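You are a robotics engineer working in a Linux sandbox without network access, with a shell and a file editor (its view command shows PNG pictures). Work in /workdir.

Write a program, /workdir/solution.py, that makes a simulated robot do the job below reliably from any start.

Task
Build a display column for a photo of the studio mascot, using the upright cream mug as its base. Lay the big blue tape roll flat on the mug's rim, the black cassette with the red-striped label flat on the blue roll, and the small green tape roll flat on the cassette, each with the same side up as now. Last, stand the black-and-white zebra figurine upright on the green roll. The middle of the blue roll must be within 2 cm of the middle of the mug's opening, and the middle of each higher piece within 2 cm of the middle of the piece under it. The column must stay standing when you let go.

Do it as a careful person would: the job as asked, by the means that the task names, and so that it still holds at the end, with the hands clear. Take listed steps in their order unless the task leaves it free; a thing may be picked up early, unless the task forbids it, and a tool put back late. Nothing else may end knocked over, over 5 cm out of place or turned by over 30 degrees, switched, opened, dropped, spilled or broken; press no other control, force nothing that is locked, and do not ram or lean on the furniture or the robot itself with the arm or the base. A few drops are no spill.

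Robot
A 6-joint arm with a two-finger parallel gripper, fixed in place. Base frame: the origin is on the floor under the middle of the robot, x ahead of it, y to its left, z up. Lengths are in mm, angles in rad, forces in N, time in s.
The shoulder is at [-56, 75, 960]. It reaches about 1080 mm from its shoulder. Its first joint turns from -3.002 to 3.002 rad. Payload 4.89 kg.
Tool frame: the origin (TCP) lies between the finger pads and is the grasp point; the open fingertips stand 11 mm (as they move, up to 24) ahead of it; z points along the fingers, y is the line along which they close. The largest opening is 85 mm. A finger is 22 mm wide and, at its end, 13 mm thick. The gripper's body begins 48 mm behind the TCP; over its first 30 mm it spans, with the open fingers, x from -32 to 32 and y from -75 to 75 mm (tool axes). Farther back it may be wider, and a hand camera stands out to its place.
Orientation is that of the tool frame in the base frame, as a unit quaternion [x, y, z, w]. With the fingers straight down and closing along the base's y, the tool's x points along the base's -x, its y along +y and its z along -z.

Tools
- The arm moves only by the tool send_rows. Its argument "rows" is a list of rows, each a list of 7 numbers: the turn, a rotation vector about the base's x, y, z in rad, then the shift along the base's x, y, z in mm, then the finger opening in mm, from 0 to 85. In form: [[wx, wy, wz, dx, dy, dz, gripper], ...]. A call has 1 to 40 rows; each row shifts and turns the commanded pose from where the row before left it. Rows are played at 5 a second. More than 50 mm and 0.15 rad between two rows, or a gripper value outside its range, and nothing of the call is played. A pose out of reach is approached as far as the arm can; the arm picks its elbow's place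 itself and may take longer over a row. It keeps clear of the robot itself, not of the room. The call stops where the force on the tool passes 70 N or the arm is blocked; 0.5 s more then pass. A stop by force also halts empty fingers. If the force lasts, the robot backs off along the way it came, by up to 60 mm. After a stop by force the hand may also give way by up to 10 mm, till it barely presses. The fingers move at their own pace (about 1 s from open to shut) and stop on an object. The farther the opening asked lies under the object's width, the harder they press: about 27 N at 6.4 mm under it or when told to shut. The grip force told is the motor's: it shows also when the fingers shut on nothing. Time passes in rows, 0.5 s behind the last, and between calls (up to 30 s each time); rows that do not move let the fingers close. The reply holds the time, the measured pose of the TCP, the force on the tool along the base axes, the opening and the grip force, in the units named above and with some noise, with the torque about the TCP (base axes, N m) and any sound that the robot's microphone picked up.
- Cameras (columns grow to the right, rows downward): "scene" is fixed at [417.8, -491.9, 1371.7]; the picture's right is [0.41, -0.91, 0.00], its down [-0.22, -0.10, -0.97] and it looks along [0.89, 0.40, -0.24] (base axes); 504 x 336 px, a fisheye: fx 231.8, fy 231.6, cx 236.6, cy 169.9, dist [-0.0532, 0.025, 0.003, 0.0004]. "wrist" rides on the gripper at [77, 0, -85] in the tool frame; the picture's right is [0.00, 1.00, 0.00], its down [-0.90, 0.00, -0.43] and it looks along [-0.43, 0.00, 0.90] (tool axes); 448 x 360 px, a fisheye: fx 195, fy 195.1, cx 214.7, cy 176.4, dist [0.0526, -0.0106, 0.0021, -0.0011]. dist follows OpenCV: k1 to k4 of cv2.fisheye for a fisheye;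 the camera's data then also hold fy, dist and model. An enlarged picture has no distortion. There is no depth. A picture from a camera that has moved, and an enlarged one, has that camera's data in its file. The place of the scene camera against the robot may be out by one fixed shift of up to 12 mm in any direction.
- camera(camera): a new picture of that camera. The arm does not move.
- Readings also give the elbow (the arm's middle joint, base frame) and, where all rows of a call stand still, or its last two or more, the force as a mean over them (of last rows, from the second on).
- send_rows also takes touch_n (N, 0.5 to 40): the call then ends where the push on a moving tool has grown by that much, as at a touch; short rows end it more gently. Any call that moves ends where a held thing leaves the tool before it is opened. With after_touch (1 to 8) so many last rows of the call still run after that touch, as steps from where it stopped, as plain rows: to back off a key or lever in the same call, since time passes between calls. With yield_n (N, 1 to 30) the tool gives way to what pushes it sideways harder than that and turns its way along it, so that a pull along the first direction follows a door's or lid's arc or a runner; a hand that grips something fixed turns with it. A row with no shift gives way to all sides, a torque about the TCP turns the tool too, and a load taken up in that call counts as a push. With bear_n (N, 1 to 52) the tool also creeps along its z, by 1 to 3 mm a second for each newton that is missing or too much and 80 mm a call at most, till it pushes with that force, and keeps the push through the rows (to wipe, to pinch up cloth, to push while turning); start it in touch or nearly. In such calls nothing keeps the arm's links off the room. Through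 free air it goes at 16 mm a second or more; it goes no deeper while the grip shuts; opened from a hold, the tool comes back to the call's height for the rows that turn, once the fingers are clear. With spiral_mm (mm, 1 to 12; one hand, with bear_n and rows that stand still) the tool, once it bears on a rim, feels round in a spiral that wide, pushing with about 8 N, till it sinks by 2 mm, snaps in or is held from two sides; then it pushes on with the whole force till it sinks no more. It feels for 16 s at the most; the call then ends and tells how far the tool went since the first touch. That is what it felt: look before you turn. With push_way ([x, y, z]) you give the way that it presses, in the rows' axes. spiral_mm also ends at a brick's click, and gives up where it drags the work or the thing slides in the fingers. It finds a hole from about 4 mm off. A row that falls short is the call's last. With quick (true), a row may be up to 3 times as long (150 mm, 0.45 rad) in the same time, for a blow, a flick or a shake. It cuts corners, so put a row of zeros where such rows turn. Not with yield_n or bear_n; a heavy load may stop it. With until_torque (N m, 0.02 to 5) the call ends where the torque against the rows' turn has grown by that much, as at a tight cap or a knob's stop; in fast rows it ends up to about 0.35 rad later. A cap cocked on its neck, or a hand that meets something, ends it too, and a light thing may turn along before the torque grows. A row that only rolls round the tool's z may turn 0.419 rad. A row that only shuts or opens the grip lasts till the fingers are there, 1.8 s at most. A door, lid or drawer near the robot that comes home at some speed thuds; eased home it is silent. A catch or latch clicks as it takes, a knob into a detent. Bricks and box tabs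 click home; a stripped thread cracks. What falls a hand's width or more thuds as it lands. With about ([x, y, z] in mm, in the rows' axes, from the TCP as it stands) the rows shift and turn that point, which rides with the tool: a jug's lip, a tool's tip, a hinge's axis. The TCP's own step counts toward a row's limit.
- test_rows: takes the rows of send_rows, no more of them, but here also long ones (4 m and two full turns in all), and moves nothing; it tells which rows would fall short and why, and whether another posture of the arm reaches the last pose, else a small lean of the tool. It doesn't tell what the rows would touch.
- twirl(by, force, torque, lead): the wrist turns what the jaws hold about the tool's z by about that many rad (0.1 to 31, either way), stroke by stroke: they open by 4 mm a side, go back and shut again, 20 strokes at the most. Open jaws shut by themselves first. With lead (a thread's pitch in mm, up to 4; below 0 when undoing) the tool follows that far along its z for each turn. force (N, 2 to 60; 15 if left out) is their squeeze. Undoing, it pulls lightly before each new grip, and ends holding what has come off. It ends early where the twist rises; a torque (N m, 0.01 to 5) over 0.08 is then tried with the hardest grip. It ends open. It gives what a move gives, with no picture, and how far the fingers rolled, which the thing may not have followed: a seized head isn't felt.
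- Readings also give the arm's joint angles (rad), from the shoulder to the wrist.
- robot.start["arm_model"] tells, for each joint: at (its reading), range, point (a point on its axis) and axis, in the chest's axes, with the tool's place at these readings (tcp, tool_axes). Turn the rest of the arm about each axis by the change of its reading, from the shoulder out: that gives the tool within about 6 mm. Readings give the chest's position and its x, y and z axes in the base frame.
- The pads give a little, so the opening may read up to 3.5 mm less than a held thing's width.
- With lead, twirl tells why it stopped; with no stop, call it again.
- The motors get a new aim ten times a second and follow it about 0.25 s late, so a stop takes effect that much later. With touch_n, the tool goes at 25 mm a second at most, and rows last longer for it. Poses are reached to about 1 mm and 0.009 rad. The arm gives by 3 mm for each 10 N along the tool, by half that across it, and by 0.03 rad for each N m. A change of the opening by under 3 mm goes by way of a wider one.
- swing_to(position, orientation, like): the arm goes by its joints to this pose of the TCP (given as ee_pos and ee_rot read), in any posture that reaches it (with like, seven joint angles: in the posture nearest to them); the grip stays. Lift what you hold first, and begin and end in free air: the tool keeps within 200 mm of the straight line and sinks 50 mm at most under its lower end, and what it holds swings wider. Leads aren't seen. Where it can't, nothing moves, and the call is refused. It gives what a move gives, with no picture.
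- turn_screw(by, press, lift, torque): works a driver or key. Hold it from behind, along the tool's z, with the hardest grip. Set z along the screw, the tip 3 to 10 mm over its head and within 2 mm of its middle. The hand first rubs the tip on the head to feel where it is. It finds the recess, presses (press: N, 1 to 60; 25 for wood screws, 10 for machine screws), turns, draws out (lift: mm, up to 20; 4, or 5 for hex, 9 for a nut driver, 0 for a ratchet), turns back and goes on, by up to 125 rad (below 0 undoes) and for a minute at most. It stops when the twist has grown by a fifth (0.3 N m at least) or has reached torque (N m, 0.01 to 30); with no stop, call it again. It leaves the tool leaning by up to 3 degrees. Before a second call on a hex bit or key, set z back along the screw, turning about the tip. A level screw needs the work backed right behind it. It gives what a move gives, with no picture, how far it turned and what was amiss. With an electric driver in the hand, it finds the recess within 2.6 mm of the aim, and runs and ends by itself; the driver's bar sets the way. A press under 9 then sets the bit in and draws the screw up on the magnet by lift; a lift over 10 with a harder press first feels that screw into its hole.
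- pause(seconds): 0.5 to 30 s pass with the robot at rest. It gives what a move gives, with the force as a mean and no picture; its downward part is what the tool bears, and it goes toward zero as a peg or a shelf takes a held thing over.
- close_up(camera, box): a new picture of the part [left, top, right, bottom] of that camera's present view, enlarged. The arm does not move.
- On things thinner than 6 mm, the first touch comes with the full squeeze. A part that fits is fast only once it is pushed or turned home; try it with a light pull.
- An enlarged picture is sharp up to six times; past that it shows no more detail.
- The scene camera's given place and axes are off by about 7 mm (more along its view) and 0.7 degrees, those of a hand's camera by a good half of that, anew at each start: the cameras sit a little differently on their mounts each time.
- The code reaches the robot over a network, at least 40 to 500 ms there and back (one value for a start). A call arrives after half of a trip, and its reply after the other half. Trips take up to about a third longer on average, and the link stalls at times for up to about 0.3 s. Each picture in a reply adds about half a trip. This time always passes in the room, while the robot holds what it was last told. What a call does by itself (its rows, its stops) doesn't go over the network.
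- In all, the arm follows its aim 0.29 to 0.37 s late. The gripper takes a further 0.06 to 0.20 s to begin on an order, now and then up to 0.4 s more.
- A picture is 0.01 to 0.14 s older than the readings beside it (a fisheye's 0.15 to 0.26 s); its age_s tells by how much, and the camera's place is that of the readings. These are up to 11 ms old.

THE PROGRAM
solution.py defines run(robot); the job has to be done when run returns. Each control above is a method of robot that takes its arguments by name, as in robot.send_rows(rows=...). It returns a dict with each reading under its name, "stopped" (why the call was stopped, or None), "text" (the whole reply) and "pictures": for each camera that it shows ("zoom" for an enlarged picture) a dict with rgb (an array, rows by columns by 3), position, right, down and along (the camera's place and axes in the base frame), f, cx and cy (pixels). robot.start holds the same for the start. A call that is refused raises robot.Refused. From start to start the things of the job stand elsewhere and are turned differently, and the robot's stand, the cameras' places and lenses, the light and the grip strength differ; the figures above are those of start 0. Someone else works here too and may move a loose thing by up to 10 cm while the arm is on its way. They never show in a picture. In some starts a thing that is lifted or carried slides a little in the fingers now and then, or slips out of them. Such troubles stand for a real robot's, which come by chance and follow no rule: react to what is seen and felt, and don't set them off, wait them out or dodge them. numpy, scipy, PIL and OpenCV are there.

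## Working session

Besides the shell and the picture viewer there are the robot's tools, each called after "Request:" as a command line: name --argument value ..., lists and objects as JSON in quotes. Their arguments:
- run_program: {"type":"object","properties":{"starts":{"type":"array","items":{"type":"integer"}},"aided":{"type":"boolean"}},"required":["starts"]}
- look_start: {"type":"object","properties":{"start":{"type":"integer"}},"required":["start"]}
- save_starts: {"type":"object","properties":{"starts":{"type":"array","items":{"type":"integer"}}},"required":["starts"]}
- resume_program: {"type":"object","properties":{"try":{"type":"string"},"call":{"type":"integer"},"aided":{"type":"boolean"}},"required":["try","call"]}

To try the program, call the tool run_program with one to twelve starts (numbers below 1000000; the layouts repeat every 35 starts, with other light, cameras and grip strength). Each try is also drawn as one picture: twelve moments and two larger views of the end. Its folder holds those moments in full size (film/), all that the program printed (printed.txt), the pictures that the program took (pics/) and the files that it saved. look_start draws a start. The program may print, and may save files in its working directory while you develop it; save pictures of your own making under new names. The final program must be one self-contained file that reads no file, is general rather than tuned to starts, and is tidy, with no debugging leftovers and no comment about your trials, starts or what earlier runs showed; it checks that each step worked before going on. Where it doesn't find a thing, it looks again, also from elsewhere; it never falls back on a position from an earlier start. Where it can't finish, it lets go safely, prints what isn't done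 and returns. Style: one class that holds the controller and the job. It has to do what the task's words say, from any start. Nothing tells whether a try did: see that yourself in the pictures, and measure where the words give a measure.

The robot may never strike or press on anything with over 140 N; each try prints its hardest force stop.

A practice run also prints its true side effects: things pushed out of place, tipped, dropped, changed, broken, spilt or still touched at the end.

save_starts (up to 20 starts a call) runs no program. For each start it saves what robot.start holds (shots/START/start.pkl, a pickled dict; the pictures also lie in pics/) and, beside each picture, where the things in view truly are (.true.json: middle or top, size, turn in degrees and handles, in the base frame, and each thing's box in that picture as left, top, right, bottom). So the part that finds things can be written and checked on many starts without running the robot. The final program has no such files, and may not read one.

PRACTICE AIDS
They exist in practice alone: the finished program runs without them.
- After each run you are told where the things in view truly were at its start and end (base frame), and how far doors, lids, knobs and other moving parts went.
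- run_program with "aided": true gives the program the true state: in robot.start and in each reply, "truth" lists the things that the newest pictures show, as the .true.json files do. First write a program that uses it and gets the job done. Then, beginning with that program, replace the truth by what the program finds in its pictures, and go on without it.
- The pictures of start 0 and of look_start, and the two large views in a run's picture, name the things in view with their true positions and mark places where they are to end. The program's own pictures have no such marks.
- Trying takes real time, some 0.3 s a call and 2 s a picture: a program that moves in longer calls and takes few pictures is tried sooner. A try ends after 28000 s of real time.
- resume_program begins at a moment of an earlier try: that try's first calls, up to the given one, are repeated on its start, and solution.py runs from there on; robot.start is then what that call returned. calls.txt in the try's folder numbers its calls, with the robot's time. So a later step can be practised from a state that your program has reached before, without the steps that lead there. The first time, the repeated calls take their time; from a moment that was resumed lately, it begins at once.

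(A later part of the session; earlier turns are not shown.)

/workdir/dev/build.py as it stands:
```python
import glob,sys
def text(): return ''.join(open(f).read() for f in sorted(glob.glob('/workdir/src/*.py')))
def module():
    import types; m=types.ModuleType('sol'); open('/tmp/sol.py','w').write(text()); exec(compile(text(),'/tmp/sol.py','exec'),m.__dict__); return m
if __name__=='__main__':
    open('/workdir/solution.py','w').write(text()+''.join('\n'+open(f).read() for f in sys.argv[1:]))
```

View /tmp/m.png

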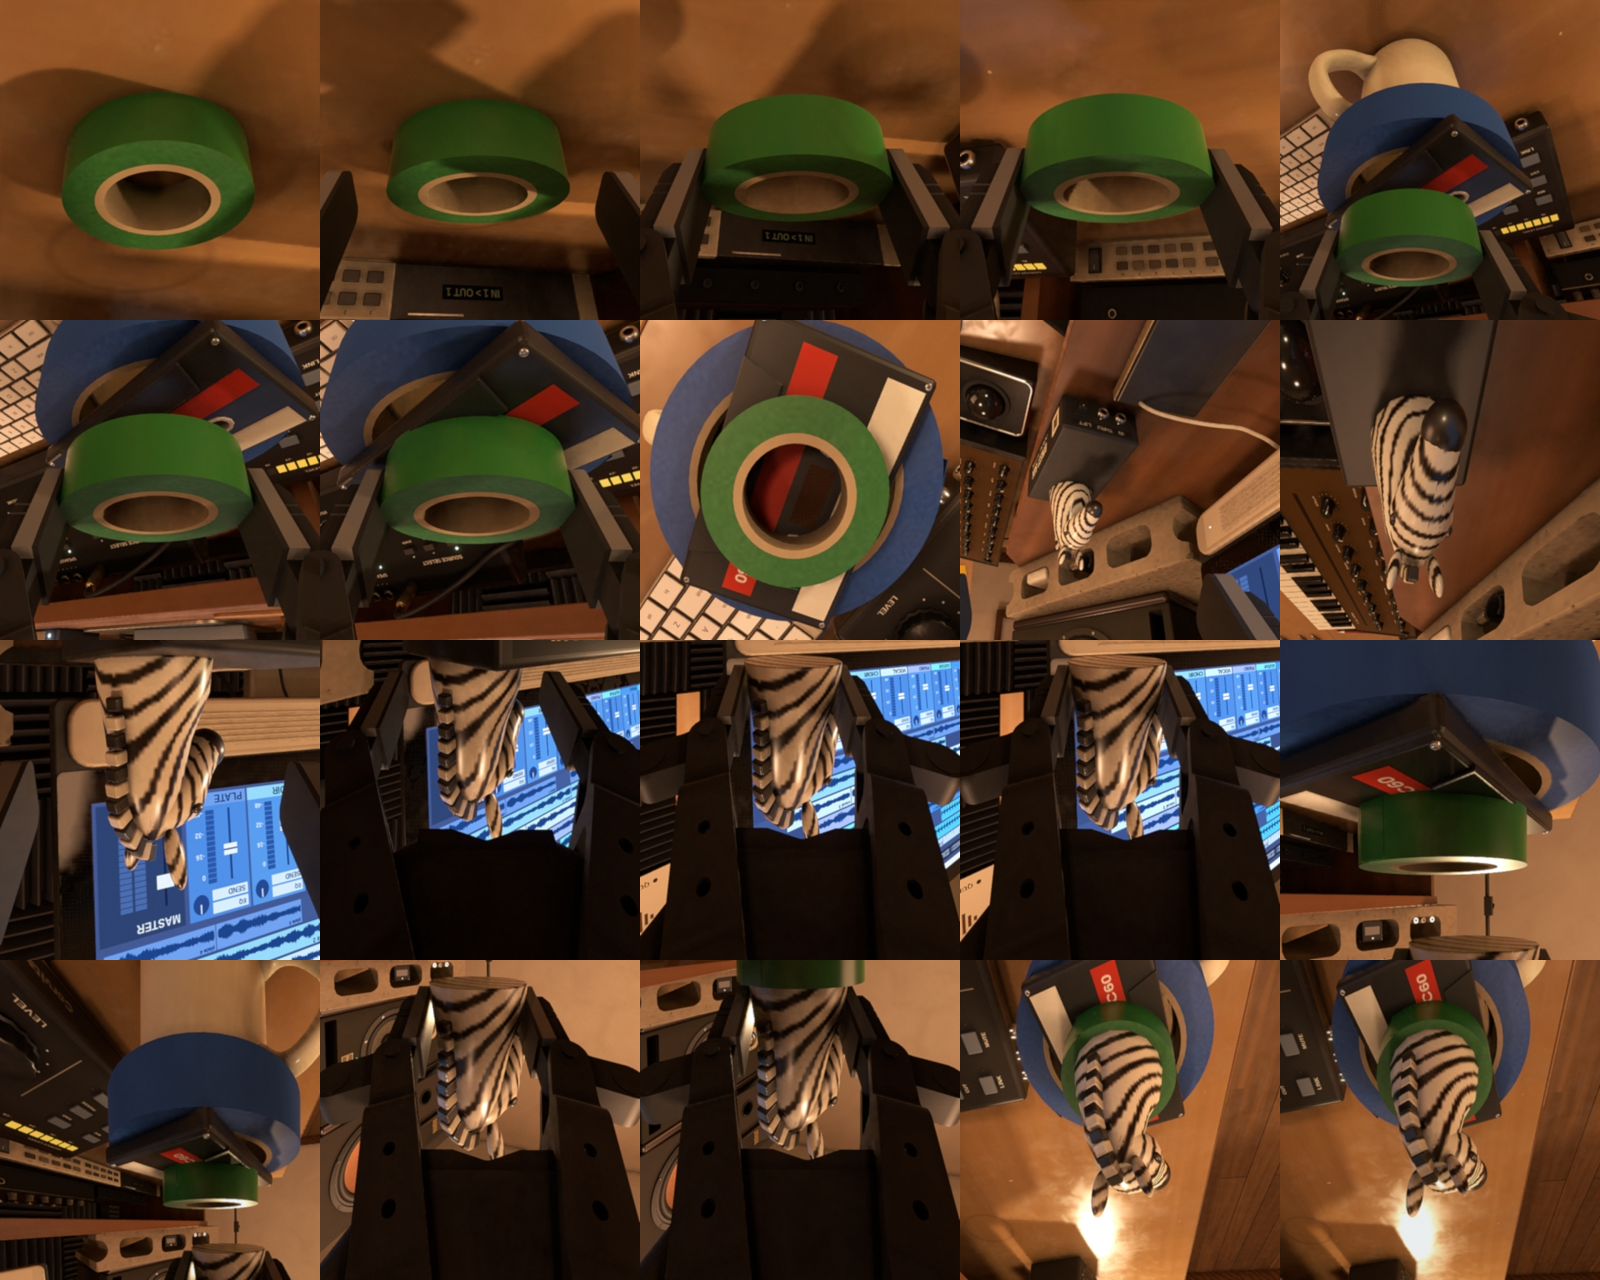

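```bash
cd /workdir && cat > solution.py <<'E'
def run(robot):
    T=robot.camera(camera='wrist').get('truth') or []
    if isinstance(T,dict): T=T.get('things',[])
    for t in T:
        if 'moves' not in t: print(t)
E
```

```text
(no output)
```

Request:
resume_program --try "044_start361" --call 126 --aided true

```text
start 361: the program ran to its end; ended at 274 s after 1 calls; force stops 0; side effects: none; picture: runs/050_start361/film.png
truly, at the start (base frame, mm): masking tape middle [696.0, 33.0, 812.0], turned 115.0 degrees; mug middle [587.0, -82.0, 847.0], turned 153.0 degrees; cassette middle [813.0, 140.0, 804.0], turned -135.0 degrees; insulating tape middle [909.0, -27.0, 809.0], turned 43.0 degrees; zebra figurine middle [367.0, -671.0, 1056.0], turned -157.0 degrees
truly, at the end (base frame, mm): masking tape middle [576.0, -143.0, 907.0], turned 90.0 degrees; mug middle [560.0, -135.0, 847.0], turned 154.0 degrees; cassette middle [577.0, -142.0, 924.0], turned -120.0 degrees; insulating tape middle [575.0, -141.0, 938.0], turned -8.0 degrees; zebra figurine middle [367.0, -671.0, 1056.0], turned -157.0 degrees; computer middle [701.0, -557.0, 1221.0], turned -135.0 degrees; ground lift switch middle [416.0, -590.0, 988.0], turned to -0.0 degrees (shut 0.0, open 24.0); slim hard drive middle [516.0, -584.0, 980.0], turned -135.0 degrees; white drive cord middle [535.0, -674.0, 1022.0]; direct box middle [380.0, -648.0, 992.0], turned -140.0 degrees; black drive cord middle [653.0, -586.0, 1003.0]; controller mute button middle [492.0, -476.0, 897.0], slid to -0.0 (shut 0.0, open 2.0); controller talk button middle [454.0, -511.0, 896.0], slid to -0.0 (shut 0.0, open 2.0); grey backup drive middle [693.0, -474.0, 986.0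], turned -145.0 degrees; controller passive button middle [512.0, -457.0, 897.0], slid to -0.0 (shut 0.0, open 2.0); controller active button middle [531.0, -436.0, 896.0], slid to -0.0 (shut 0.0, open 2.0)
truly, parts that move: interface level dial turns from 0 (shut) to 270 (open) degrees: 130 at the start, 130 to 130 on the way, 130 at the end; piano c 2 key turns from 0 (shut) to 3 (open) degrees: -0 at the start, -0 to -0 on the way, -0 at the end; piano d 2 key turns from 0 (shut) to 3 (open) degrees: -0 at the start, -0 to -0 on the way, -0 at the end; piano e 2 key turns from 0 (shut) to 3 (open) degrees: -0 at the start, -0 to -0 on the way, -0 at the end; piano f 2 key turns from 0 (shut) to 3 (open) degrees: -0 at the start, -0 to -0 on the way, -0 at the end; piano g 2 key turns from 0 (shut) to 3 (open) degrees: -0 at the start, -0 to -0 on the way, -0 at the end; piano a 2 key turns from 0 (shut) to 3 (open) degrees: -0 at the start, -0 to -0 on the way, -0 at the end; piano b 2 key turns from 0 (shut) to 3 (open) degrees: -0 at the start, -0 to -0 on the way, -0 at the end
{'name': 'masking tape', 'centre': [576.0, -143.0, 907.0], 'size': [112.0, 112.0, 25.0], 'yaw': 90.0, 'tilt': 0, 'foot_top_z': [895.0, 920.0]}
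{'name': 'mug', 'centre': [560.0, -135.0, 847.0], 'size': [116.0, 78.0, 95.0], 'yaw': 154.0, 'tilt': 0, 'foot_top_z': [800.0, 895.0], 'handles': [[512.0, -111.0, 855.0]]}
{'name': 'cassette', 'centre': [577.0, -142.0, 924.0], 'size': [100.0, 64.0, 9.0], 'yaw': -120.0, 'tilt': 0, 'foot_top_z': [920.0, 929.0]}
{'name': 'insulating tape', 'centre': [575.0, -141.0, 938.0], 'size': [62.0, 62.0, 19.0], 'yaw': -8.0, 'tilt': 0, 'foot_top_z': [929.0, 948.0]}
{'name': 'zebra figurine', 'centre': [367.0, -671.0, 1056.0], 'size': [71.0, 46.0, 87.0], 'yaw': -157.0, 'tilt': 0, 'foot_top_z': [1013.0, 1100.0]}
{'name': 'computer', 'centre': [701.0, -557.0, 1221.0], 'size': [651.0, 250.0, 498.0], 'yaw': -135.0, 'tilt': 0, 'foot_top_z': [972.0, 1470.0]}
{'name': 'slim hard drive', 'centre': [516.0, -584.0, 980.0], 'size': [125.0, 80.0, 17.0], 'yaw': -135.0, 'tilt': 0, 'foot_top_z': [972.0, 989.0]}
{'name': 'white drive cord', 'centre': [535.0, -674.0, 1022.0], 'corners': [[576.0, -717.0, 1042.0], [576.0, -716.0, 1046.0], [463.0, -612.0, 989.0], [463.0, -612.0, 989.0]], 'top_z': 1082.0}
{'name': 'direct box', 'centre': [380.0, -648.0, 992.0], 'size': [124.0, 76.0, 41.0], 'yaw': -140.0, 'tilt': 0, 'foot_top_z': [972.0, 1013.0]}
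{'name': 'black drive cord', 'centre': [653.0, -586.0, 1003.0], 'corners': [[693.0, -617.0, 1027.0], [641.0, -510.0, 985.0], [617.0, -530.0, 984.0], [658.0, -620.0, 980.0]], 'top_z': 1072.0}
{'name': 'grey backup drive', 'centre': [693.0, -474.0, 986.0], 'size': [126.0, 80.0, 21.0], 'yaw': -145.0, 'tilt': 0, 'foot_top_z': [976.0, 997.0]}
```

```bash
cd /workdir/dev && python3 build.py && cmp /workdir/solution.py /tmp/final_044.py && echo same
```

```text
same
```

Request:
run_program --starts '[363,364,365,366,367,368,369,370,371,372,373,374]'

```text
start 363: the program ran to its end; ended at 610 s after 208 calls; force stops 0; side effects: none; picture: runs/051_start363/film.png
truly, at the start (base frame, mm): masking tape middle [604.0, -216.0, 812.0], turned -1.0 degrees; mug middle [483.0, -504.0, 847.0], turned -86.0 degrees; cassette middle [457.0, -222.0, 804.0], turned -90.0 degrees; insulating tape middle [752.0, -133.0, 809.0], turned -177.0 degrees; zebra figurine middle [734.0, -1065.0, 1056.0], turned -112.0 degrees; piano c 2 key middle [442.0, -398.0, 730.0], turned to -0.0 degrees (shut 0.0, open 3.0); piano d 2 key middle [443.0, -422.0, 731.0], turned to -0.0 degrees (shut 0.0, open 3.0); piano e 2 key middle [442.0, -446.0, 730.0], turned to -0.0 degrees (shut 0.0, open 3.0); piano f 2 key middle [441.0, -469.0, 730.0], turned to -0.0 degrees (shut 0.0, open 3.0); piano g 2 key middle [442.0, -492.0, 730.0], turned to -0.0 degrees (shut 0.0, open 3.0); piano a 2 key middle [442.0, -517.0, 730.0], turned to -0.0 degrees (shut 0.0, open 3.0); piano b 2 key middle [441.0, -540.0, 730.0], turned to -0.0 degrees (shut 0.0, open 3.0); interface link button middle [625.0, -479.0, 836.0], slid to -0.0 (shut 0.0, open 2.0)
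truly, at the end (base frame, mm): masking tape middle [481.0, -486.0, 907.0], turned -41.0 degrees; mug middle [483.0, -504.0, 847.0], turned -86.0 degrees; cassette middle [483.0, -487.0, 924.0], turned -130.0 degrees; insulating tape middle [787.0, -87.0, 809.0], turned -175.0 degrees; zebra figurine middle [734.0, -1065.0, 1056.0], turned -112.0 degrees; passive speaker middle [854.0, -121.0, 1411.0], turned -64.0 degrees
truly, parts that move: piano c 2 key turns from 0 (shut) to 3 (open) degrees: -0 at the start, -0 to -0 on the way, -0 at the end; piano d 2 key turns from 0 (shut) to 3 (open) degrees: -0 at the start, -0 to -0 on the way, -0 at the end; piano e 2 key turns from 0 (shut) to 3 (open) degrees: -0 at the start, -0 to -0 on the way, -0 at the end; piano f 2 key turns from 0 (shut) to 3 (open) degrees: -0 at the start, -0 to -0 on the way, -0 at the end; piano g 2 key turns from 0 (shut) to 3 (open) degrees: -0 at the start, -0 to -0 on the way, -0 at the end; piano a 2 key turns from 0 (shut) to 3 (open) degrees: -0 at the start, -0 to -0 on the way, -0 at the end; piano b 2 key turns from 0 (shut) to 3 (open) degrees: -0 at the start, -0 to -0 on the way, -0 at the end; interface link button slides from 0 (shut) to 2 (open) mm: -0 at the start, -0 to -0 on the way, -0 at the end
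Trying again: the cassette slipped out of the fingers.
Trying again: the green roll was not where it had been seen.
Trying again: there is no room to get at the green roll.
Trying again: there is no room to get at the green roll.
Trying again: there is no room to get at the green roll.
Trying again: there is no room to get at the green roll.
Trying again: there is no room to get at the green roll.
Trying again: there is no room to get at the green roll.
Trying again: there is no room to get at the green roll.
Trying again: there is no room to get at the green roll.
Trying again: there is no room to get at the green roll.
Trying again: there is no room to get at the green roll.
Trying again: there is no room to get at the green roll.
Trying again: there is no room to get at the green roll.
Stopped: too many things went wrong.
Not done: green roll, zebra not on the column.

start 364: the program ran to its end; ended at 321 s after 156 calls; force stops 0; side effects: none; picture: runs/051_start364/film.png
truly, at the start (base frame, mm): masking tape middle [730.0, 16.0, 812.0], turned 145.0 degrees; mug middle [628.0, -115.0, 847.0], turned 122.0 degrees; cassette middle [824.0, 121.0, 804.0], turned -135.0 degrees; insulating tape middle [907.0, -4.0, 809.0], turned 102.0 degrees; zebra figurine middle [402.0, -706.0, 1056.0], turned -157.0 degrees; wooden shim middle [764.0, -360.0, 973.0], turned -149.0 degrees; controller phones knob middle [552.0, -437.0, 875.0], turned to 0.0 degrees (shut 0.0, open 270.0); controller volume knob middle [514.0, -472.0, 877.0], turned to 100.0 degrees (shut 0.0, open 270.0); computer middle [737.0, -593.0, 1221.0], turned -135.0 degrees; grey backup drive middle [728.0, -509.0, 986.0], turned -145.0 degrees; alt key middle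 [497.0, -265.0, 807.0], slid to -0.0 (shut 0.0, open 2.0); shift key middle [536.0, -252.0, 809.0], slid to -0.0 (shut 0.0, open 2.0); fn key middle [514.0, -249.0, 807.0], slid to -0.0 (shut 0.0, open 2.0); caps key middle [552.0, -262.0, 810.0], slid to -0.0 (shut 0.0, open 2.0); tab key middle [566.0, -274.0, 812.0], slid to -0.0 (shut 0.0, open 2.0); v key middle [474.0, -311.0, 809.0], slid to -0.0 (shut 0.0, open 2.0)
truly, at the end (base frame, mm): masking tape middle [638.0, -130.0, 907.0], turned 126.0 degrees; mug middle [628.0, -115.0, 847.0], turned 122.0 degrees; cassette middle [639.0, -130.0, 924.0], turned -120.0 degrees; insulating tape middle [638.0, -130.0, 938.0], turned 91.0 degrees; zebra figurine middle [638.0, -124.0, 991.0], turned -98.0 degrees
truly, parts that move: controller phones knob turns from 0 (shut) to 270 (open) degrees: 0 at the start, 0 to 0 on the way, 0 at the end; controller volume knob turns from 0 (shut) to 270 (open) degrees: 100 at the start, 100 to 100 on the way, 100 at the end; alt key slides from 0 (shut) to 2 (open) mm: -0 at the start, -0 to -0 on the way, -0 at the end; shift key slides from 0 (shut) to 2 (open) mm: -0 at the start, -0 to -0 on the way, -0 at the end; fn key slides from 0 (shut) to 2 (open) mm: -0 at the start, -0 to -0 on the way, -0 at the end; caps key slides from 0 (shut) to 2 (open) mm: -0 at the start, -0 to -0 on the way, -0 at the end; tab key slides from 0 (shut) to 2 (open) mm: -0 at the start, -0 to -0 on the way, -0 at the end; v key slides from 0 (shut) to 2 (open) mm: -0 at the start, -0 to -0 on the way, -0 at the end
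The column stands.

start 365: the program ran to its end; ended at 441 s after 178 calls; force stops 0; side effects: none; picture: runs/051_start365/film.png
truly, at the start (base frame, mm): masking tape middle [469.0, 152.0, 812.0], turned 19.0 degrees; mug middle [511.0, -20.0, 847.0], turned 62.0 degrees; cassette middle [585.0, 264.0, 804.0], turned -90.0 degrees; insulating tape middle [707.0, 228.0, 809.0], turned -111.0 degrees; zebra figurine middle [733.0, -565.0, 1056.0], turned -112.0 degrees; jack adapter middle [692.0, 433.0, 1000.0], turned -58.0 degrees; jack adapter middle [705.0, 413.0, 1000.0], turned -65.0 degrees; jack adapter middle [714.0, 400.0, 1000.0], turned -60.0 degrees
truly, at the end (base frame, mm): masking tape middle [503.0, -35.0, 907.0], turned -22.0 degrees; mug middle [511.0, -20.0, 847.0], turned 62.0 degrees; cassette middle [502.0, -36.0, 924.0], turned -150.0 degrees; insulating tape middle [502.0, -34.0, 938.0], turned -148.0 degrees; zebra figurine middle [503.0, -26.0, 991.0], turned -80.0 degrees; wooden shim middle [745.0, -65.0, 973.0], turned -104.0 degrees
truly, parts that move: interface level dial turns from 0 (shut) to 270 (open) degrees: 130 at the start, 130 to 130 on the way, 130 at the end; piano c 2 key turns from 0 (shut) to 3 (open) degrees: -0 at the start, -0 to -0 on the way, -0 at the end; piano d 2 key turns from 0 (shut) to 3 (open) degrees: -0 at the start, -0 to -0 on the way, -0 at the end; piano e 2 key turns from 0 (shut) to 3 (open) degrees: -0 at the start, -0 to -0 on the way, -0 at the end; interface link button slides from 0 (shut) to 2 (open) mm: -0 at the start, -0 to -0 on the way, -0 at the end; interface cut button slides from 0 (shut) to 2 (open) mm: -0 at the start, -0 to -0 on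 the way, -0 at the end; interface 48v button slides from 0 (shut) to 2 (open) mm: -0 at the start, -0 to -0 on the way, -0 at the end; interface mute button slides from 0 (shut) to 2 (open) mm: -0 at the start, -0 to -0 on the way, -0 at the end
The column stands.

start 366: the program ran to its end; ended at 382 s after 174 calls; force stops 0; side effects: none; picture: runs/051_start366/film.png
truly, at the start (base frame, mm): masking tape middle [670.0, -54.0, 812.0], turned 120.0 degrees; mug middle [580.0, -208.0, 847.0], turned 130.0 degrees; cassette middle [754.0, 48.0, 804.0], turned -135.0 degrees; insulating tape middle [829.0, -150.0, 809.0], turned -5.0 degrees; zebra figurine middle [367.0, -742.0, 1056.0], turned -157.0 degrees
truly, at the end (base frame, mm): masking tape middle [591.0, -222.0, 907.0], turned 116.0 degrees; mug middle [580.0, -208.0, 847.0], turned 130.0 degrees; cassette middle [591.0, -223.0, 924.0], turned -170.0 degrees; insulating tape middle [590.0, -222.0, 938.0], turned -49.0 degrees; zebra figurine middle [594.0, -214.0, 991.0], turned -111.0 degrees
truly, parts that move: interface level dial turns from 0 (shut) to 270 (open) degrees: 130 at the start, 130 to 130 on the way, 130 at the end; piano c 2 key turns from 0 (shut) to 3 (open) degrees: -0 at the start, -0 to -0 on the way, -0 at the end; piano d 2 key turns from 0 (shut) to 3 (open) degrees: -0 at the start, -0 to -0 on the way, -0 at the end; piano e 2 key turns from 0 (shut) to 3 (open) degrees: -0 at the start, -0 to -0 on the way, -0 at the end; interface link button slides from 0 (shut) to 2 (open) mm: -0 at the start, -0 to -0 on the way, -0 at the end; interface cut button slides from 0 (shut) to 2 (open) mm: -0 at the start, -0 to -0 on the way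, -0 at the end; interface 48v button slides from 0 (shut) to 2 (open) mm: -0 at the start, -0 to -0 on the way, -0 at the end; recorder record button slides from 0 (shut) to 2 (open) mm: -0 at the start, -0 to -0 on the way, -0 at the end
The column stands.

start 367: the program ran to its end; ended at 411 s after 173 calls; force stops 0; side effects: none; picture: runs/051_start367/film.png
truly, at the start (base frame, mm): masking tape middle [288.0, -709.0, 812.0], turned 96.0 degrees; mug middle [68.0, -649.0, 847.0], turned 70.0 degrees; cassette middle [338.0, -581.0, 804.0], turned 180.0 degrees; insulating tape middle [253.0, -904.0, 809.0], turned -17.0 degrees; zebra figurine middle [-516.0, -883.0, 1056.0], turned 158.0 degrees; controller phones knob middle [-219.0, -800.0, 875.0], turned to 0.0 degrees (shut 0.0, open 270.0); slim hard drive middle [-348.0, -928.0, 980.0], turned 180.0 degrees; controller volume knob middle [-271.0, -797.0, 877.0], turned to 100.0 degrees (shut 0.0, open 270.0); ground lift switch middle [-424.0, -862.0, 988.0], turned to -0.0 degrees (shut 0.0, open 24.0); controller trim b knob middle [-161.0, -793.0, 869.0], turned to 150.0 degrees (shut 0.0, open 270.0); controller talk button middle [-341.0, -832.0, 896.0], slid to -0.0 (shut 0.0, open 2.0); grey backup drive middle [-145.0, -975.0, 986.0], turned 170.0 degrees; controller trim a knob middle [-137.0, -794.0, 869.0], turned to 135.0 degrees (shut 0.0, open 270.0); controller talk level knob middle [-337.0, -795.0, 873.0], turned to 100.0 degrees (shut 0.0, open 270.0); computer middle [-199.0, -1040.0, 1221.0], turned 180.0 degrees; controller dim button middle [-374.0, -835.0, 899.0], slid to -0.0 (shut 0.0, open 2.0)
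truly, at the end (base frame, mm): masking tape middle [157.0, -638.0, 907.0], turned 73.0 degrees; mug middle [164.0, -621.0, 847.0], turned 67.0 degrees; cassette middle [158.0, -637.0, 924.0], turned -179.0 degrees; insulating tape middle [157.0, -637.0, 938.0], turned -44.0 degrees; zebra figurine middle [165.0, -635.0, 991.0], turned 166.0 degrees
truly, parts that move: controller phones knob turns from 0 (shut) to 270 (open) degrees: 0 at the start, 0 to 0 on the way, 0 at the end; controller volume knob turns from 0 (shut) to 270 (open) degrees: 100 at the start, 100 to 100 on the way, 100 at the end; ground lift switch turns from 0 (shut) to 24 (open) degrees: -0 at the start, -0 to -0 on the way, -0 at the end; controller trim b knob turns from 0 (shut) to 270 (open) degrees: 150 at the start, 150 to 150 on the way, 150 at the end; controller talk button slides from 0 (shut) to 2 (open) mm: -0 at the start, -0 to -0 on the way, -0 at the end; controller trim a knob turns from 0 (shut) to 270 (open) degrees: 135 at the start, 135 to 135 on the way, 135 at the end; controller talk level knob turns from 0 (shut) to 270 (open) degrees: 100 at the start, 100 to 100 on the way, 100 at the end; controller dim button slides from 0 (shut) to 2 (open) mm: -0 at the start, -0 to -0 on the way, -0 at the end
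The column stands.

start 368: the program ran to its end; ended at 3984 s after 1713 calls; force stops 0; side effects: none; picture: runs/051_start368/film.png
truly, at the start (base frame, mm): masking tape middle [778.0, -56.0, 812.0], turned -135.0 degrees; mug middle [669.0, -159.0, 847.0], turned 111.0 degrees; cassette middle [902.0, -1.0, 804.0], turned -135.0 degrees; insulating tape middle [889.0, -225.0, 809.0], turned -148.0 degrees; zebra figurine middle [437.0, -741.0, 1056.0], turned -157.0 degrees
truly, at the end (base frame, mm): masking tape middle [825.0, -155.0, 818.0], turned -91.0 degrees; mug middle [651.0, -165.0, 847.0], turned 111.0 degrees; cassette middle [749.0, -185.0, 804.0], turned -132.0 degrees; insulating tape middle [734.0, -37.0, 809.0], turned -170.0 degrees; zebra figurine middle [437.0, -741.0, 1056.0], turned -157.0 degrees
truly, parts that move: interface level dial turns from 0 (shut) to 270 (open) degrees: 130 at the start, 130 to 130 on the way, 130 at the end; piano c 2 key turns from 0 (shut) to 3 (open) degrees: -0 at the start, -0 to -0 on the way, -0 at the end; piano d 2 key turns from 0 (shut) to 3 (open) degrees: -0 at the start, -0 to -0 on the way, -0 at the end; piano e 2 key turns from 0 (shut) to 3 (open) degrees: -0 at the start, -0 to -0 on the way, -0 at the end; interface link button slides from 0 (shut) to 2 (open) mm: -0 at the start, -0 to -0 on the way, -0 at the end; interface cut button slides from 0 (shut) to 2 (open) mm: -0 at the start, -0 to -0 on the way, -0 at the end; recorder record button slides from 0 (shut) to 2 (open) mm: -0 at the start, -0 to -0 on the way, -0 at the end; interface 48v button slides from 0 (shut) to 2 (open) mm: -0 at the start, -0 to -0 on the way, -0 at the end
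Trying again: the column has lost a piece.
Trying again: the blue roll slipped out of the fingers.
Trying again: the arm was stopped on its way: stopped in row 1: the held thing left the tool; the commanded pose is now the measured one.
Trying again: the blue roll could not be measured from close by.
Trying again: the blue roll could not be measured from close by.
Trying again: the blue roll could not be measured from close by.
Trying again: the blue roll could not be measured from close by.
Trying again: the blue roll could not be measured from close by.
Trying again: the blue roll could not be measured from close by.
Trying again: the blue roll could not be measured from close by.
Trying again: the blue roll could not be measured from close by.
Trying again: the blue roll could not be measured from close by.
Trying again: the blue roll could not be measured from close by.
Trying again: the blue roll could not be measured from close by.
Stopped: too many things went wrong.
Not done: blue roll, cassette, green roll, zebra not on the column.

start 369: the program ran to its end; ended at 420 s after 199 calls; force stops 0; side effects: none; picture: runs/051_start369/film.png
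truly, at the start (base frame, mm): masking tape middle [689.0, -6.0, 812.0], turned -16.0 degrees; mug middle [624.0, -183.0, 847.0], turned 121.0 degrees; cassette middle [613.0, 144.0, 804.0], turned -90.0 degrees; insulating tape middle [931.0, 1.0, 809.0], turned 174.0 degrees; zebra figurine middle [884.0, -715.0, 1056.0], turned -112.0 degrees; interface mute button middle [775.0, -164.0, 836.0], slid to -0.0 (shut 0.0, open 2.0); interface phase button middle [805.0, -165.0, 842.0], slid to -0.0 (shut 0.0, open 2.0); wooden shim middle [895.0, -215.0, 973.0], turned -104.0 degrees; interface level dial middle [788.0, -231.0, 846.0], turned to 130.0 degrees (shut 0.0, open 270.0); ctrl key middle [640.0, -289.0, 807.0], slid to -0.0 (shut 0.0, open 2.0); piano d 2 key middle [593.0, -72.0, 731.0], turned to -0.0 degrees (shut 0.0, open 3.0); caps key middle [676.0, -295.0, 810.0], slid to -0.0 (shut 0.0, open 2.0); piano e 2 key middle [592.0, -96.0, 730.0], turned to -0.0 degrees (shut 0.0, open 3.0); piano c 2 key middle [592.0, -48.0, 730.0], turned to -0.0 degrees (shut 0.0, open 3.0); tab key middle [694.0, -293.0, 812.0], slid to -0.0 (shut 0.0, open 2.0); shift key middle [658.0, -299.0, 809.0], slid to -0.0 (shut 0.0, open 2.0)
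truly, at the end (base frame, mm): masking tape middle [634.0, -199.0, 907.0], turned -59.0 degrees; mug middle [624.0, -183.0, 847.0], turned 121.0 degrees; cassette middle [634.0, -199.0, 924.0], turned -150.0 degrees; insulating tape middle [635.0, -198.0, 938.0], turned 135.0 degrees; zebra figurine middle [636.0, -191.0, 991.0], turned -73.0 degrees
truly, parts that move: interface mute button slides from 0 (shut) to 2 (open) mm: -0 at the start, -0 to -0 on the way, -0 at the end; interface phase button slides from 0 (shut) to 2 (open) mm: -0 at the start, -0 to -0 on the way, -0 at the end; interface level dial turns from 0 (shut) to 270 (open) degrees: 130 at the start, 130 to 130 on the way, 130 at the end; ctrl key slides from 0 (shut) to 2 (open) mm: -0 at the start, -0 to -0 on the way, -0 at the end; piano d 2 key turns from 0 (shut) to 3 (open) degrees: -0 at the start, -0 to -0 on the way, -0 at the end; caps key slides from 0 (shut) to 2 (open) mm: -0 at the start, -0 to -0 on the way, -0 at the end; piano e 2 key turns from 0 (shut) to 3 (open) degrees: -0 at the start, -0 to -0 on the way, -0 at the end; piano c 2 key turns from 0 (shut) to 3 (open) degrees: -0 at the start, -0 to -0 on the way, -0 at the end
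Trying again: the green roll was not where it had been seen.
The column stands.

start 370: the program ran to its end; ended at 345 s after 155 calls; force stops 0; side effects: none; picture: runs/051_start370/film.png
truly, at the start (base frame, mm): masking tape middle [723.0, 1.0, 812.0], turned -155.0 degrees; mug middle [628.0, -136.0, 847.0], turned 45.0 degrees; cassette middle [897.0, 1.0, 804.0], turned -135.0 degrees; insulating tape middle [870.0, 138.0, 809.0], turned 89.0 degrees; zebra figurine middle [402.0, -706.0, 1056.0], turned -157.0 degrees; controller phones knob middle [552.0, -437.0, 875.0], turned to 0.0 degrees (shut 0.0, open 270.0); controller trim b knob middle [588.0, -391.0, 869.0], turned to 150.0 degrees (shut 0.0, open 270.0); controller volume knob middle [514.0, -472.0, 877.0], turned to 100.0 degrees (shut 0.0, open 270.0); computer middle [737.0, -593.0, 1221.0], turned -135.0 degrees; wooden shim middle [764.0, -361.0, 973.0], turned -149.0 degrees
truly, at the end (base frame, mm): masking tape middle [615.0, -149.0, 907.0], turned -174.0 degrees; mug middle [628.0, -136.0, 847.0], turned 45.0 degrees; cassette middle [615.0, -150.0, 924.0], turned -160.0 degrees; insulating tape middle [614.0, -150.0, 938.0], turned 53.0 degrees; zebra figurine middle [618.0, -142.0, 991.0], turned -100.0 degrees
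truly, parts that move: controller phones knob turns from 0 (shut) to 270 (open) degrees: 0 at the start, 0 to 0 on the way, 0 at the end; controller trim b knob turns from 0 (shut) to 270 (open) degrees: 150 at the start, 150 to 150 on the way, 150 at the end; controller volume knob turns from 0 (shut) to 270 (open) degrees: 100 at the start, 100 to 100 on the way, 100 at the end; interface level dial turns from 0 (shut) to 270 (open) degrees: 130 at the start, 130 to 130 on the way, 130 at the end; piano c 2 key turns from 0 (shut) to 3 (open) degrees: -0 at the start, -0 to -0 on the way, -0 at the end; piano d 2 key turns from 0 (shut) to 3 (open) degrees: -0 at the start, -0 to -0 on the way, -0 at the end; piano e 2 key turns from 0 (shut) to 3 (open) degrees: -0 at the start, -0 to -0 on the way, -0 at the end; interface link button slides from 0 (shut) to 2 (open) mm: -0 at the start, -0 to -0 on the way, -0 at the end
The column stands.

start 371: the program ran to its end; ended at 414 s after 187 calls; force stops 0; side effects: none; picture: runs/051_start371/film.png
truly, at the start (base frame, mm): masking tape middle [495.0, -155.0, 812.0], turned 80.0 degrees; mug middle [511.0, -299.0, 847.0], turned 179.0 degrees; cassette middle [588.0, -7.0, 804.0], turned -90.0 degrees; insulating tape middle [793.0, -122.0, 809.0], turned -42.0 degrees; zebra figurine middle [734.0, -865.0, 1056.0], turned -112.0 degrees; ctrl key middle [490.0, -439.0, 807.0], slid to -0.0 (shut 0.0, open 2.0); fn key middle [489.0, -463.0, 807.0], slid to -0.0 (shut 0.0, open 2.0); shift key middle [508.0, -449.0, 809.0], slid to -0.0 (shut 0.0, open 2.0); caps key middle [526.0, -445.0, 810.0], slid to -0.0 (shut 0.0, open 2.0); alt key middle [489.0, -486.0, 807.0], slid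 to -0.0 (shut 0.0, open 2.0); z key middle [507.0, -479.0, 809.0], slid to -0.0 (shut 0.0, open 2.0); tab key middle [544.0, -443.0, 812.0], slid to -0.0 (shut 0.0, open 2.0); a key middle [525.0, -471.0, 810.0], slid to -0.0 (shut 0.0, open 2.0); x key middle [506.0, -498.0, 809.0], slid to -0.0 (shut 0.0, open 2.0); tick key middle [562.0, -439.0, 814.0], slid to -0.0 (shut 0.0, open 2.0); q key middle [544.0, -466.0, 812.0], slid to -0.0 (shut 0.0, open 2.0)
truly, at the end (base frame, mm): masking tape middle [529.0, -300.0, 907.0], turned 5.0 degrees; mug middle [511.0, -299.0, 847.0], turned 179.0 degrees; cassette middle [530.0, -299.0, 924.0], turned -151.0 degrees; insulating tape middle [529.0, -299.0, 938.0], turned -85.0 degrees; zebra figurine middle [538.0, -296.0, 991.0], turned -154.0 degrees; jack adapter middle [692.0, 133.0, 1000.0], turned -58.0 degrees; jack adapter middle [705.0, 113.0, 1000.0], turned -65.0 degrees; jack adapter middle [714.0, 100.0, 1000.0], turned -60.0 degrees; passive speaker middle [854.0, 79.0, 1411.0], turned -64.0 degrees; pocket tuner middle [761.0, 26.0, 1013.0], turned -59.0 degrees
truly, parts that move: ctrl key slides from 0 (shut) to 2 (open) mm: -0 at the start, -0 to -0 on the way, -0 at the end; fn key slides from 0 (shut) to 2 (open) mm: -0 at the start, -0 to -0 on the way, -0 at the end; shift key slides from 0 (shut) to 2 (open) mm: -0 at the start, -0 to -0 on the way, -0 at the end; caps key slides from 0 (shut) to 2 (open) mm: -0 at the start, -0 to -0 on the way, -0 at the end; alt key slides from 0 (shut) to 2 (open) mm: -0 at the start, -0 to -0 on the way, -0 at the end; z key slides from 0 (shut) to 2 (open) mm: -0 at the start, -0 to -0 on the way, -0 at the end; tab key slides from 0 (shut) to 2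 (open) mm: -0 at the start, -0 to -0 on the way, -0 at the end; a key slides from 0 (shut) to 2 (open) mm: -0 at the start, -0 to -0 on the way, -0 at the end
The column stands.

start 372: the program ran to its end; ended at 320 s after 145 calls; force stops 0; side effects: none; picture: runs/051_start372/film.png
truly, at the start (base frame, mm): masking tape middle [287.0, -496.0, 812.0], turned 44.0 degrees; mug middle [101.0, -752.0, 847.0], turned -175.0 degrees; cassette middle [287.0, -703.0, 804.0], turned -135.0 degrees; insulating tape middle [423.0, -806.0, 809.0], turned -16.0 degrees; zebra figurine middle [-164.0, -1343.0, 1056.0], turned -157.0 degrees; jack adapter middle [513.0, -607.0, 1000.0], turned -103.0 degrees; jack adapter middle [508.0, -631.0, 1000.0], turned -110.0 degrees; jack adapter middle [505.0, -646.0, 1000.0], turned -105.0 degrees; recorder power button middle [474.0, -525.0, 875.0], slid to -0.0 (shut 0.0, open 2.0); recorder new button middle [464.0, -540.0, 875.0], slid to -0.0 (shut 0.0, open 2.0); recorder check button middle [454.0, -556.0, 875.0], slid to -0.0 (shut 0.0, open 2.0); recorder play button middle [444.0, -571.0, 875.0], slid to -0.0 (shut 0.0, open 2.0); recorder record button middle [434.0, -587.0, 875.0], slid to -0.0 (shut 0.0, open 2.0); portable recorder middle [475.0, -569.0, 848.0], turned -123.0 degrees; pocket tuner middle [486.0, -732.0, 1013.0], turned -104.0 degrees; concrete block middle [574.0, -759.0, 1018.0], turned -107.0 degrees
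truly, at the end (base frame, mm): masking tape middle [118.0, -750.0, 907.0], turned 38.0 degrees; mug middle [101.0, -752.0, 847.0], turned -175.0 degrees; cassette middle [119.0, -751.0, 924.0], turned 170.0 degrees; insulating tape middle [120.0, -750.0, 938.0], turned -46.0 degrees; zebra figurine middle [-164.0, -1343.0, 1056.0], turned -157.0 degrees
truly, parts that move: recorder power button slides from 0 (shut) to 2 (open) mm: -0 at the start, -0 to -0 on the way, -0 at the end; recorder new button slides from 0 (shut) to 2 (open) mm: -0 at the start, -0 to -0 on the way, -0 at the end; recorder check button slides from 0 (shut) to 2 (open) mm: -0 at the start, -0 to -0 on the way, -0 at the end; recorder play button slides from 0 (shut) to 2 (open) mm: -0 at the start, -0 to -0 on the way, -0 at the end; recorder record button slides from 0 (shut) to 2 (open) mm: -0 at the start, -0 to -0 on the way, -0 at the end; interface link button slides from 0 (shut) to 2 (open) mm: -0 at the start, -0 to -0 on the way, -0 at the end; piano c 2 key turns from 0 (shut) to 3 (open) degrees: -0 at the start, -0 to -0 on the way, -0 at the end; interface level dial turns from 0 (shut) to 270 (open) degrees: 130 at the start, 130 to 130 on the way, 130 at the end
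Stopped: the zebra is out of the arm's reach, 1365 mm from the shoulder.
Not done: zebra not on the column.

start 373: the program ran to its end; ended at 385 s after 174 calls; force stops 0; side effects: none; picture: runs/051_start373/film.png
truly, at the start (base frame, mm): masking tape middle [544.0, 201.0, 812.0], turned 111.0 degrees; mug middle [689.0, 277.0, 847.0], turned 97.0 degrees; cassette middle [520.0, 458.0, 804.0], turned -90.0 degrees; insulating tape middle [811.0, 435.0, 809.0], turned 22.0 degrees; zebra figurine middle [784.0, -415.0, 1056.0], turned -112.0 degrees; controller trim a knob middle [694.0, -36.0, 869.0], turned to 135.0 degrees (shut 0.0, open 270.0); controller trim b knob middle [693.0, -60.0, 869.0], turned to 150.0 degrees (shut 0.0, open 270.0); caps key middle [576.0, 5.0, 810.0], slid to -0.0 (shut 0.0, open 2.0); tab key middle [594.0, 7.0, 812.0], slid to -0.0 (shut 0.0, open 2.0); tick key middle [612.0, 11.0, 814.0], slid to -0.0 (shut 0.0, open 2.0); shift key middle [558.0, 1.0, 809.0], slid to -0.0 (shut 0.0, open 2.0); wooden shim middle [795.0, 85.0, 973.0], turned -104.0 degrees; interface level dial middle [688.0, 69.0, 846.0], turned to 130.0 degrees (shut 0.0, open 270.0); q key middle [594.0, -16.0, 812.0], slid to -0.0 (shut 0.0, open 2.0); 1 key middle [612.0, -8.0, 814.0], slid to -0.0 (shut 0.0, open 2.0); a key middle [575.0, -21.0, 810.0], slid to -0.0 (shut 0.0, open 2.0)
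truly, at the end (base frame, mm): masking tape middle [690.0, 258.0, 907.0], turned 108.0 degrees; mug middle [689.0, 277.0, 847.0], turned 97.0 degrees; cassette middle [690.0, 258.0, 924.0], turned 180.0 degrees; insulating tape middle [691.0, 259.0, 938.0], turned 69.0 degrees; zebra figurine middle [690.0, 267.0, 991.0], turned -80.0 degrees
truly, parts that move: controller trim a knob turns from 0 (shut) to 270 (open) degrees: 135 at the start, 135 to 135 on the way, 135 at the end; controller trim b knob turns from 0 (shut) to 270 (open) degrees: 150 at the start, 150 to 150 on the way, 150 at the end; caps key slides from 0 (shut) to 2 (open) mm: -0 at the start, -0 to -0 on the way, -0 at the end; tab key slides from 0 (shut) to 2 (open) mm: -0 at the start, -0 to -0 on the way, -0 at the end; tick key slides from 0 (shut) to 2 (open) mm: -0 at the start, -0 to -0 on the way, -0 at the end; shift key slides from 0 (shut) to 2 (open) mm: -0 at the start, -0 to -0 on the way, -0 at the end; interface level dial turns from 0 (shut) to 270 (open) degrees: 130 at the start, 130 to 130 on the way, 130 at the end; q key slides from 0 (shut) to 2 (open) mm: -0 at the start, -0 to -0 on the way, -0 at the end
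The column stands.

start 374: the program ran to its end; ended at 342 s after 165 calls; force stops 0; side effects: none; picture: runs/051_start374/film.png
truly, at the start (base frame, mm): masking tape middle [781.0, -17.0, 812.0], turned -129.0 degrees; mug middle [703.0, -125.0, 847.0], turned 153.0 degrees; cassette middle [936.0, 112.0, 804.0], turned -135.0 degrees; insulating tape middle [898.0, -126.0, 809.0], turned -93.0 degrees; zebra figurine middle [473.0, -706.0, 1056.0], turned -157.0 degrees
truly, at the end (base frame, mm): masking tape middle [719.0, -134.0, 907.0], turned 178.0 degrees; mug middle [703.0, -125.0, 847.0], turned 153.0 degrees; cassette middle [719.0, -134.0, 924.0], turned -110.0 degrees; insulating tape middle [719.0, -134.0, 938.0], turned -117.0 degrees; zebra figurine middle [722.0, -126.0, 991.0], turned -101.0 degrees
truly, parts that move: interface level dial turns from 0 (shut) to 270 (open) degrees: 130 at the start, 130 to 130 on the way, 130 at the end; interface link button slides from 0 (shut) to 2 (open) mm: -0 at the start, -0 to -0 on the way, -0 at the end; interface cut button slides from 0 (shut) to 2 (open) mm: -0 at the start, -0 to -0 on the way, -0 at the end; recorder record button slides from 0 (shut) to 2 (open) mm: -0 at the start, -0 to -0 on the way, -0 at the end; interface 48v button slides from 0 (shut) to 2 (open) mm: -0 at the start, -0 to -0 on the way, -0 at the end; recorder play button slides from 0 (shut) to 2 (open) mm: -0 at the start, -0 to -0 on the way, -0 at the end; interface mute button slides from 0 (shut) to 2 (open) mm: -0 at the start, -0 to -0 on the way, -0 at the end; recorder check button slides from 0 (shut) to 2 (open) mm: -0 at the start, -0 to -0 on the way, -0 at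 the end
The column stands.
```

View /workdir/runs/051_start368/film.png

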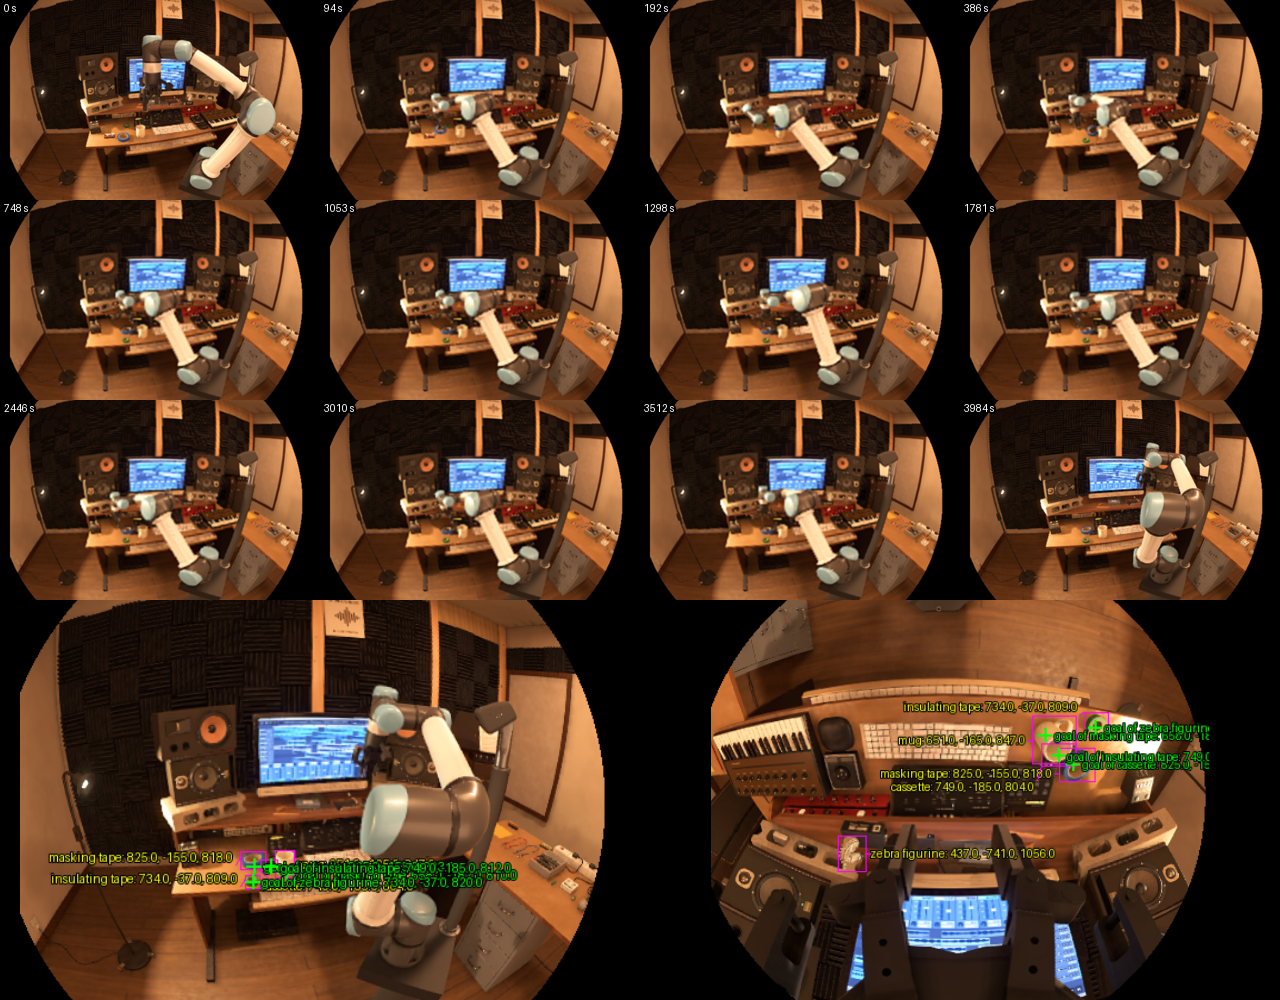

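```bash
cd /workdir/runs/051_start368; sed -n 1,260p calls.txt | awk '{printf "%s %s %s;", $1,$2,substr($4,1,1)}'; echo; ls pics | grep png | head -120 | tr '\n' ' '
```

```text
1 3.5 s;2 3.6 c;3 10.2 s;4 10.4 c;5 12.7 c;6 15.4 c;7 17.0 c;8 18.3 c;9 21.3 c;10 25.3 s;11 25.4 c;12 31.0 s;13 31.2 c;14 38.5 s;15 38.7 c;16 43.4 s;17 43.6 c;18 48.2 s;19 48.3 c;20 52.8 s;21 53.0 c;22 56.6 s;23 56.8 c;24 57.6 c;25 67.4 s;26 69.4 s;27 69.5 c;28 70.1 c;29 72.4 s;30 75.8 s;31 75.9 c;32 80.4 s;33 81.8 s;34 83.1 s;35 84.5 s;36 86.3 s;37 88.1 s;38 91.1 s;39 91.2 c;40 93.7 s;41 93.8 c;42 96.1 s;43 98.8 s;44 98.9 c;45 99.2 c;46 100.9 s;47 102.9 s;48 104.2 s;49 105.7 s;50 107.0 s;51 109.1 s;52 109.3 c;53 111.1 s;54 112.5 s;55 114.0 s;56 117.4 s;57 119.7 s;58 119.9 c;59 125.0 s;60 125.2 c;61 133.4 s;62 135.6 s;63 135.7 c;64 137.8 s;65 141.2 s;66 141.3 c;67 143.3 s;68 144.7 s;69 146.1 s;70 147.5 s;71 149.1 s;72 150.9 s;73 153.9 s;74 154.0 c;75 156.8 s;76 157.0 c;77 159.4 s;78 162.2 s;79 162.3 c;80 162.6 c;81 164.4 s;82 166.4 s;83 167.8 s;84 170.4 s;85 170.5 c;86 173.5 s;87 174.9 s;88 176.5 s;89 179.7 s;90 181.9 s;91 182.1 c;92 186.3 s;93 186.4 c;94 192.3 s;95 193.9 s;96 194.0 c;97 196.4 s;98 199.8 s;99 199.9 c;100 202.2 s;101 203.8 s;102 205.5 s;103 207.3 s;104 210.3 s;105 210.4 c;106 212.8 s;107 213.0 c;108 215.4 s;109 218.3 s;110 218.4 c;111 218.8 c;112 219.3 c;113 219.7 c;114 222.5 s;115 222.6 c;116 223.5 c;117 225.0 c;118 230.5 s;119 230.7 c;120 231.4 c;121 232.7 c;122 237.8 s;123 238.0 c;124 238.6 c;125 240.1 c;126 242.5 s;127 242.6 c;128 243.3 c;129 243.9 c;130 248.9 s;131 249.1 c;132 249.9 c;133 250.5 c;134 255.7 s;135 255.8 c;136 256.4 c;137 256.9 c;138 259.2 s;139 259.4 c;140 261.7 s;141 261.9 c;142 267.7 s;143 267.8 c;144 269.5 s;145 271.4 s;146 272.9 s;147 275.5 s;148 275.6 c;149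 277.6 s;150 279.0 s;151 280.8 s;152 284.2 s;153 287.9 s;154 288.1 c;155 288.6 c;156 289.1 c;157 289.5 c;158 289.9 c;159 290.4 c;160 294.8 s;161 295.0 c;162 295.6 c;163 296.2 c;164 296.8 c;165 297.4 c;166 297.7 c;167 303.5 s;168 303.7 c;169 304.3 c;170 304.8 c;171 305.4 c;172 305.9 c;173 306.6 c;174 309.9 s;175 310.0 c;176 314.7 s;177 314.9 c;178 321.2 s;179 321.3 c;180 325.6 s;181 325.7 c;182 329.3 s;183 329.4 c;184 334.3 s;185 334.4 c;186 341.2 s;187 341.4 c;188 348.9 s;189 349.0 c;190 349.8 c;191 362.3 s;192 368.8 s;193 368.9 c;194 372.0 s;195 374.6 s;196 377.5 s;197 386.3 s;198 391.1 s;199 393.0 s;200 396.5 s;201 396.6 c;202 397.1 c;203 402.6 s;204 402.8 c;205 403.2 c;206 407.8 s;207 407.9 c;208 408.3 c;209 415.1 s;210 415.3 c;211 415.8 c;212 416.4 c;213 416.9 c;214 417.4 c;215 418.0 c;216 422.1 s;217 422.3 c;218 422.8 c;219 423.4 c;220 423.9 c;221 424.3 c;222 424.8 c;223 431.3 s;224 431.5 c;225 432.0 c;226 432.7 c;227 433.2 c;228 433.7 c;229 434.1 c;230 437.6 s;231 437.7 c;232 438.6 c;233 439.0 c;234 443.2 s;235 443.4 c;236 444.2 c;237 444.8 c;238 450.4 s;239 450.5 c;240 451.1 c;241 451.7 c;242 456.1 s;243 456.2 c;244 460.9 s;245 461.0 c;246 467.4 s;247 467.5 c;248 471.6 s;249 471.7 c;250 475.3 s;251 475.5 c;252 480.2 s;253 480.4 c;254 487.1 s;255 487.3 c;256 492.4 s;257 492.6 c;258 493.1 c;259 498.8 s;260 500.9 s;
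000_scene.png 000_wrist.png 002_wrist.png 005_zoom.png 006_zoom.png 007_zoom.png 009_zoom.png 010_zoom.png 011_zoom.png 014_zoom.png 017_zoom.png 020_zoom.png 022_zoom.png 025_zoom.png 027_zoom.png 030_zoom.png 031_zoom.png 035_zoom.png 036_zoom.png 040_zoom.png 050_zoom.png 053_zoom.png 056_zoom.png 058_zoom.png 066_zoom.png 074_zoom.png 077_zoom.png 081_zoom.png 085_zoom.png 094_zoom.png 096_zoom.png 1001_zoom.png 1003_zoom.png 1004_zoom.png 1007_zoom.png 1009_zoom.png 100_zoom.png 1011_zoom.png 1013_zoom.png 1015_zoom.png 1017_zoom.png 1019_zoom.png 101_zoom.png 1020_zoom.png 1022_zoom.png 1024_zoom.png 1026_zoom.png 1028_zoom.png 1030_zoom.png 1032_zoom.png 1034_zoom.png 1036_zoom.png 1037_zoom.png 1039_zoom.png 1041_zoom.png 1043_zoom.png 1045_zoom.png 1047_zoom.png 1049_zoom.png 1050_zoom.png 1054_zoom.png 1056_zoom.png 1057_zoom.png 1059_zoom.png 1061_zoom.png 1063_zoom.png 1065_zoom.png 1067_zoom.png 1069_zoom.png 1070_zoom.png 1073_zoom.png 1075_zoom.png 1076_zoom.png 1078_zoom.png 107_zoom.png 1080_zoom.png 1082_zoom.png 1084_zoom.png 1086_zoom.png 1088_zoom.png 1089_zoom.png 1092_zoom.png 1094_zoom.png 1095_zoom.png 1097_zoom.png 1099_zoom.png 1101_zoom.png 1104_zoom.png 1106_zoom.png 1108_zoom.png 1109_zoom.png 1112_zoom.png 1114_zoom.png 1115_zoom.png 1117_zoom.png 1119_zoom.png 1121_zoom.png 1123_zoom.png 1125_zoom.png 1127_zoom.png 1128_zoom.png 1131_zoom.png 1133_zoom.png 1134_zoom.png 1136_zoom.png 1138_zoom.png 1140_zoom.png 1142_zoom.png 1144_zoom.png 1146_zoom.png 1148_zoom.png 1149_zoom.png 114_zoom.png 1151_zoom.png 1153_zoom.png 1156_zoom.png 1158_zoom.png 1160_zoom.png 1162_zoom.png 1164_zoom.png 
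```

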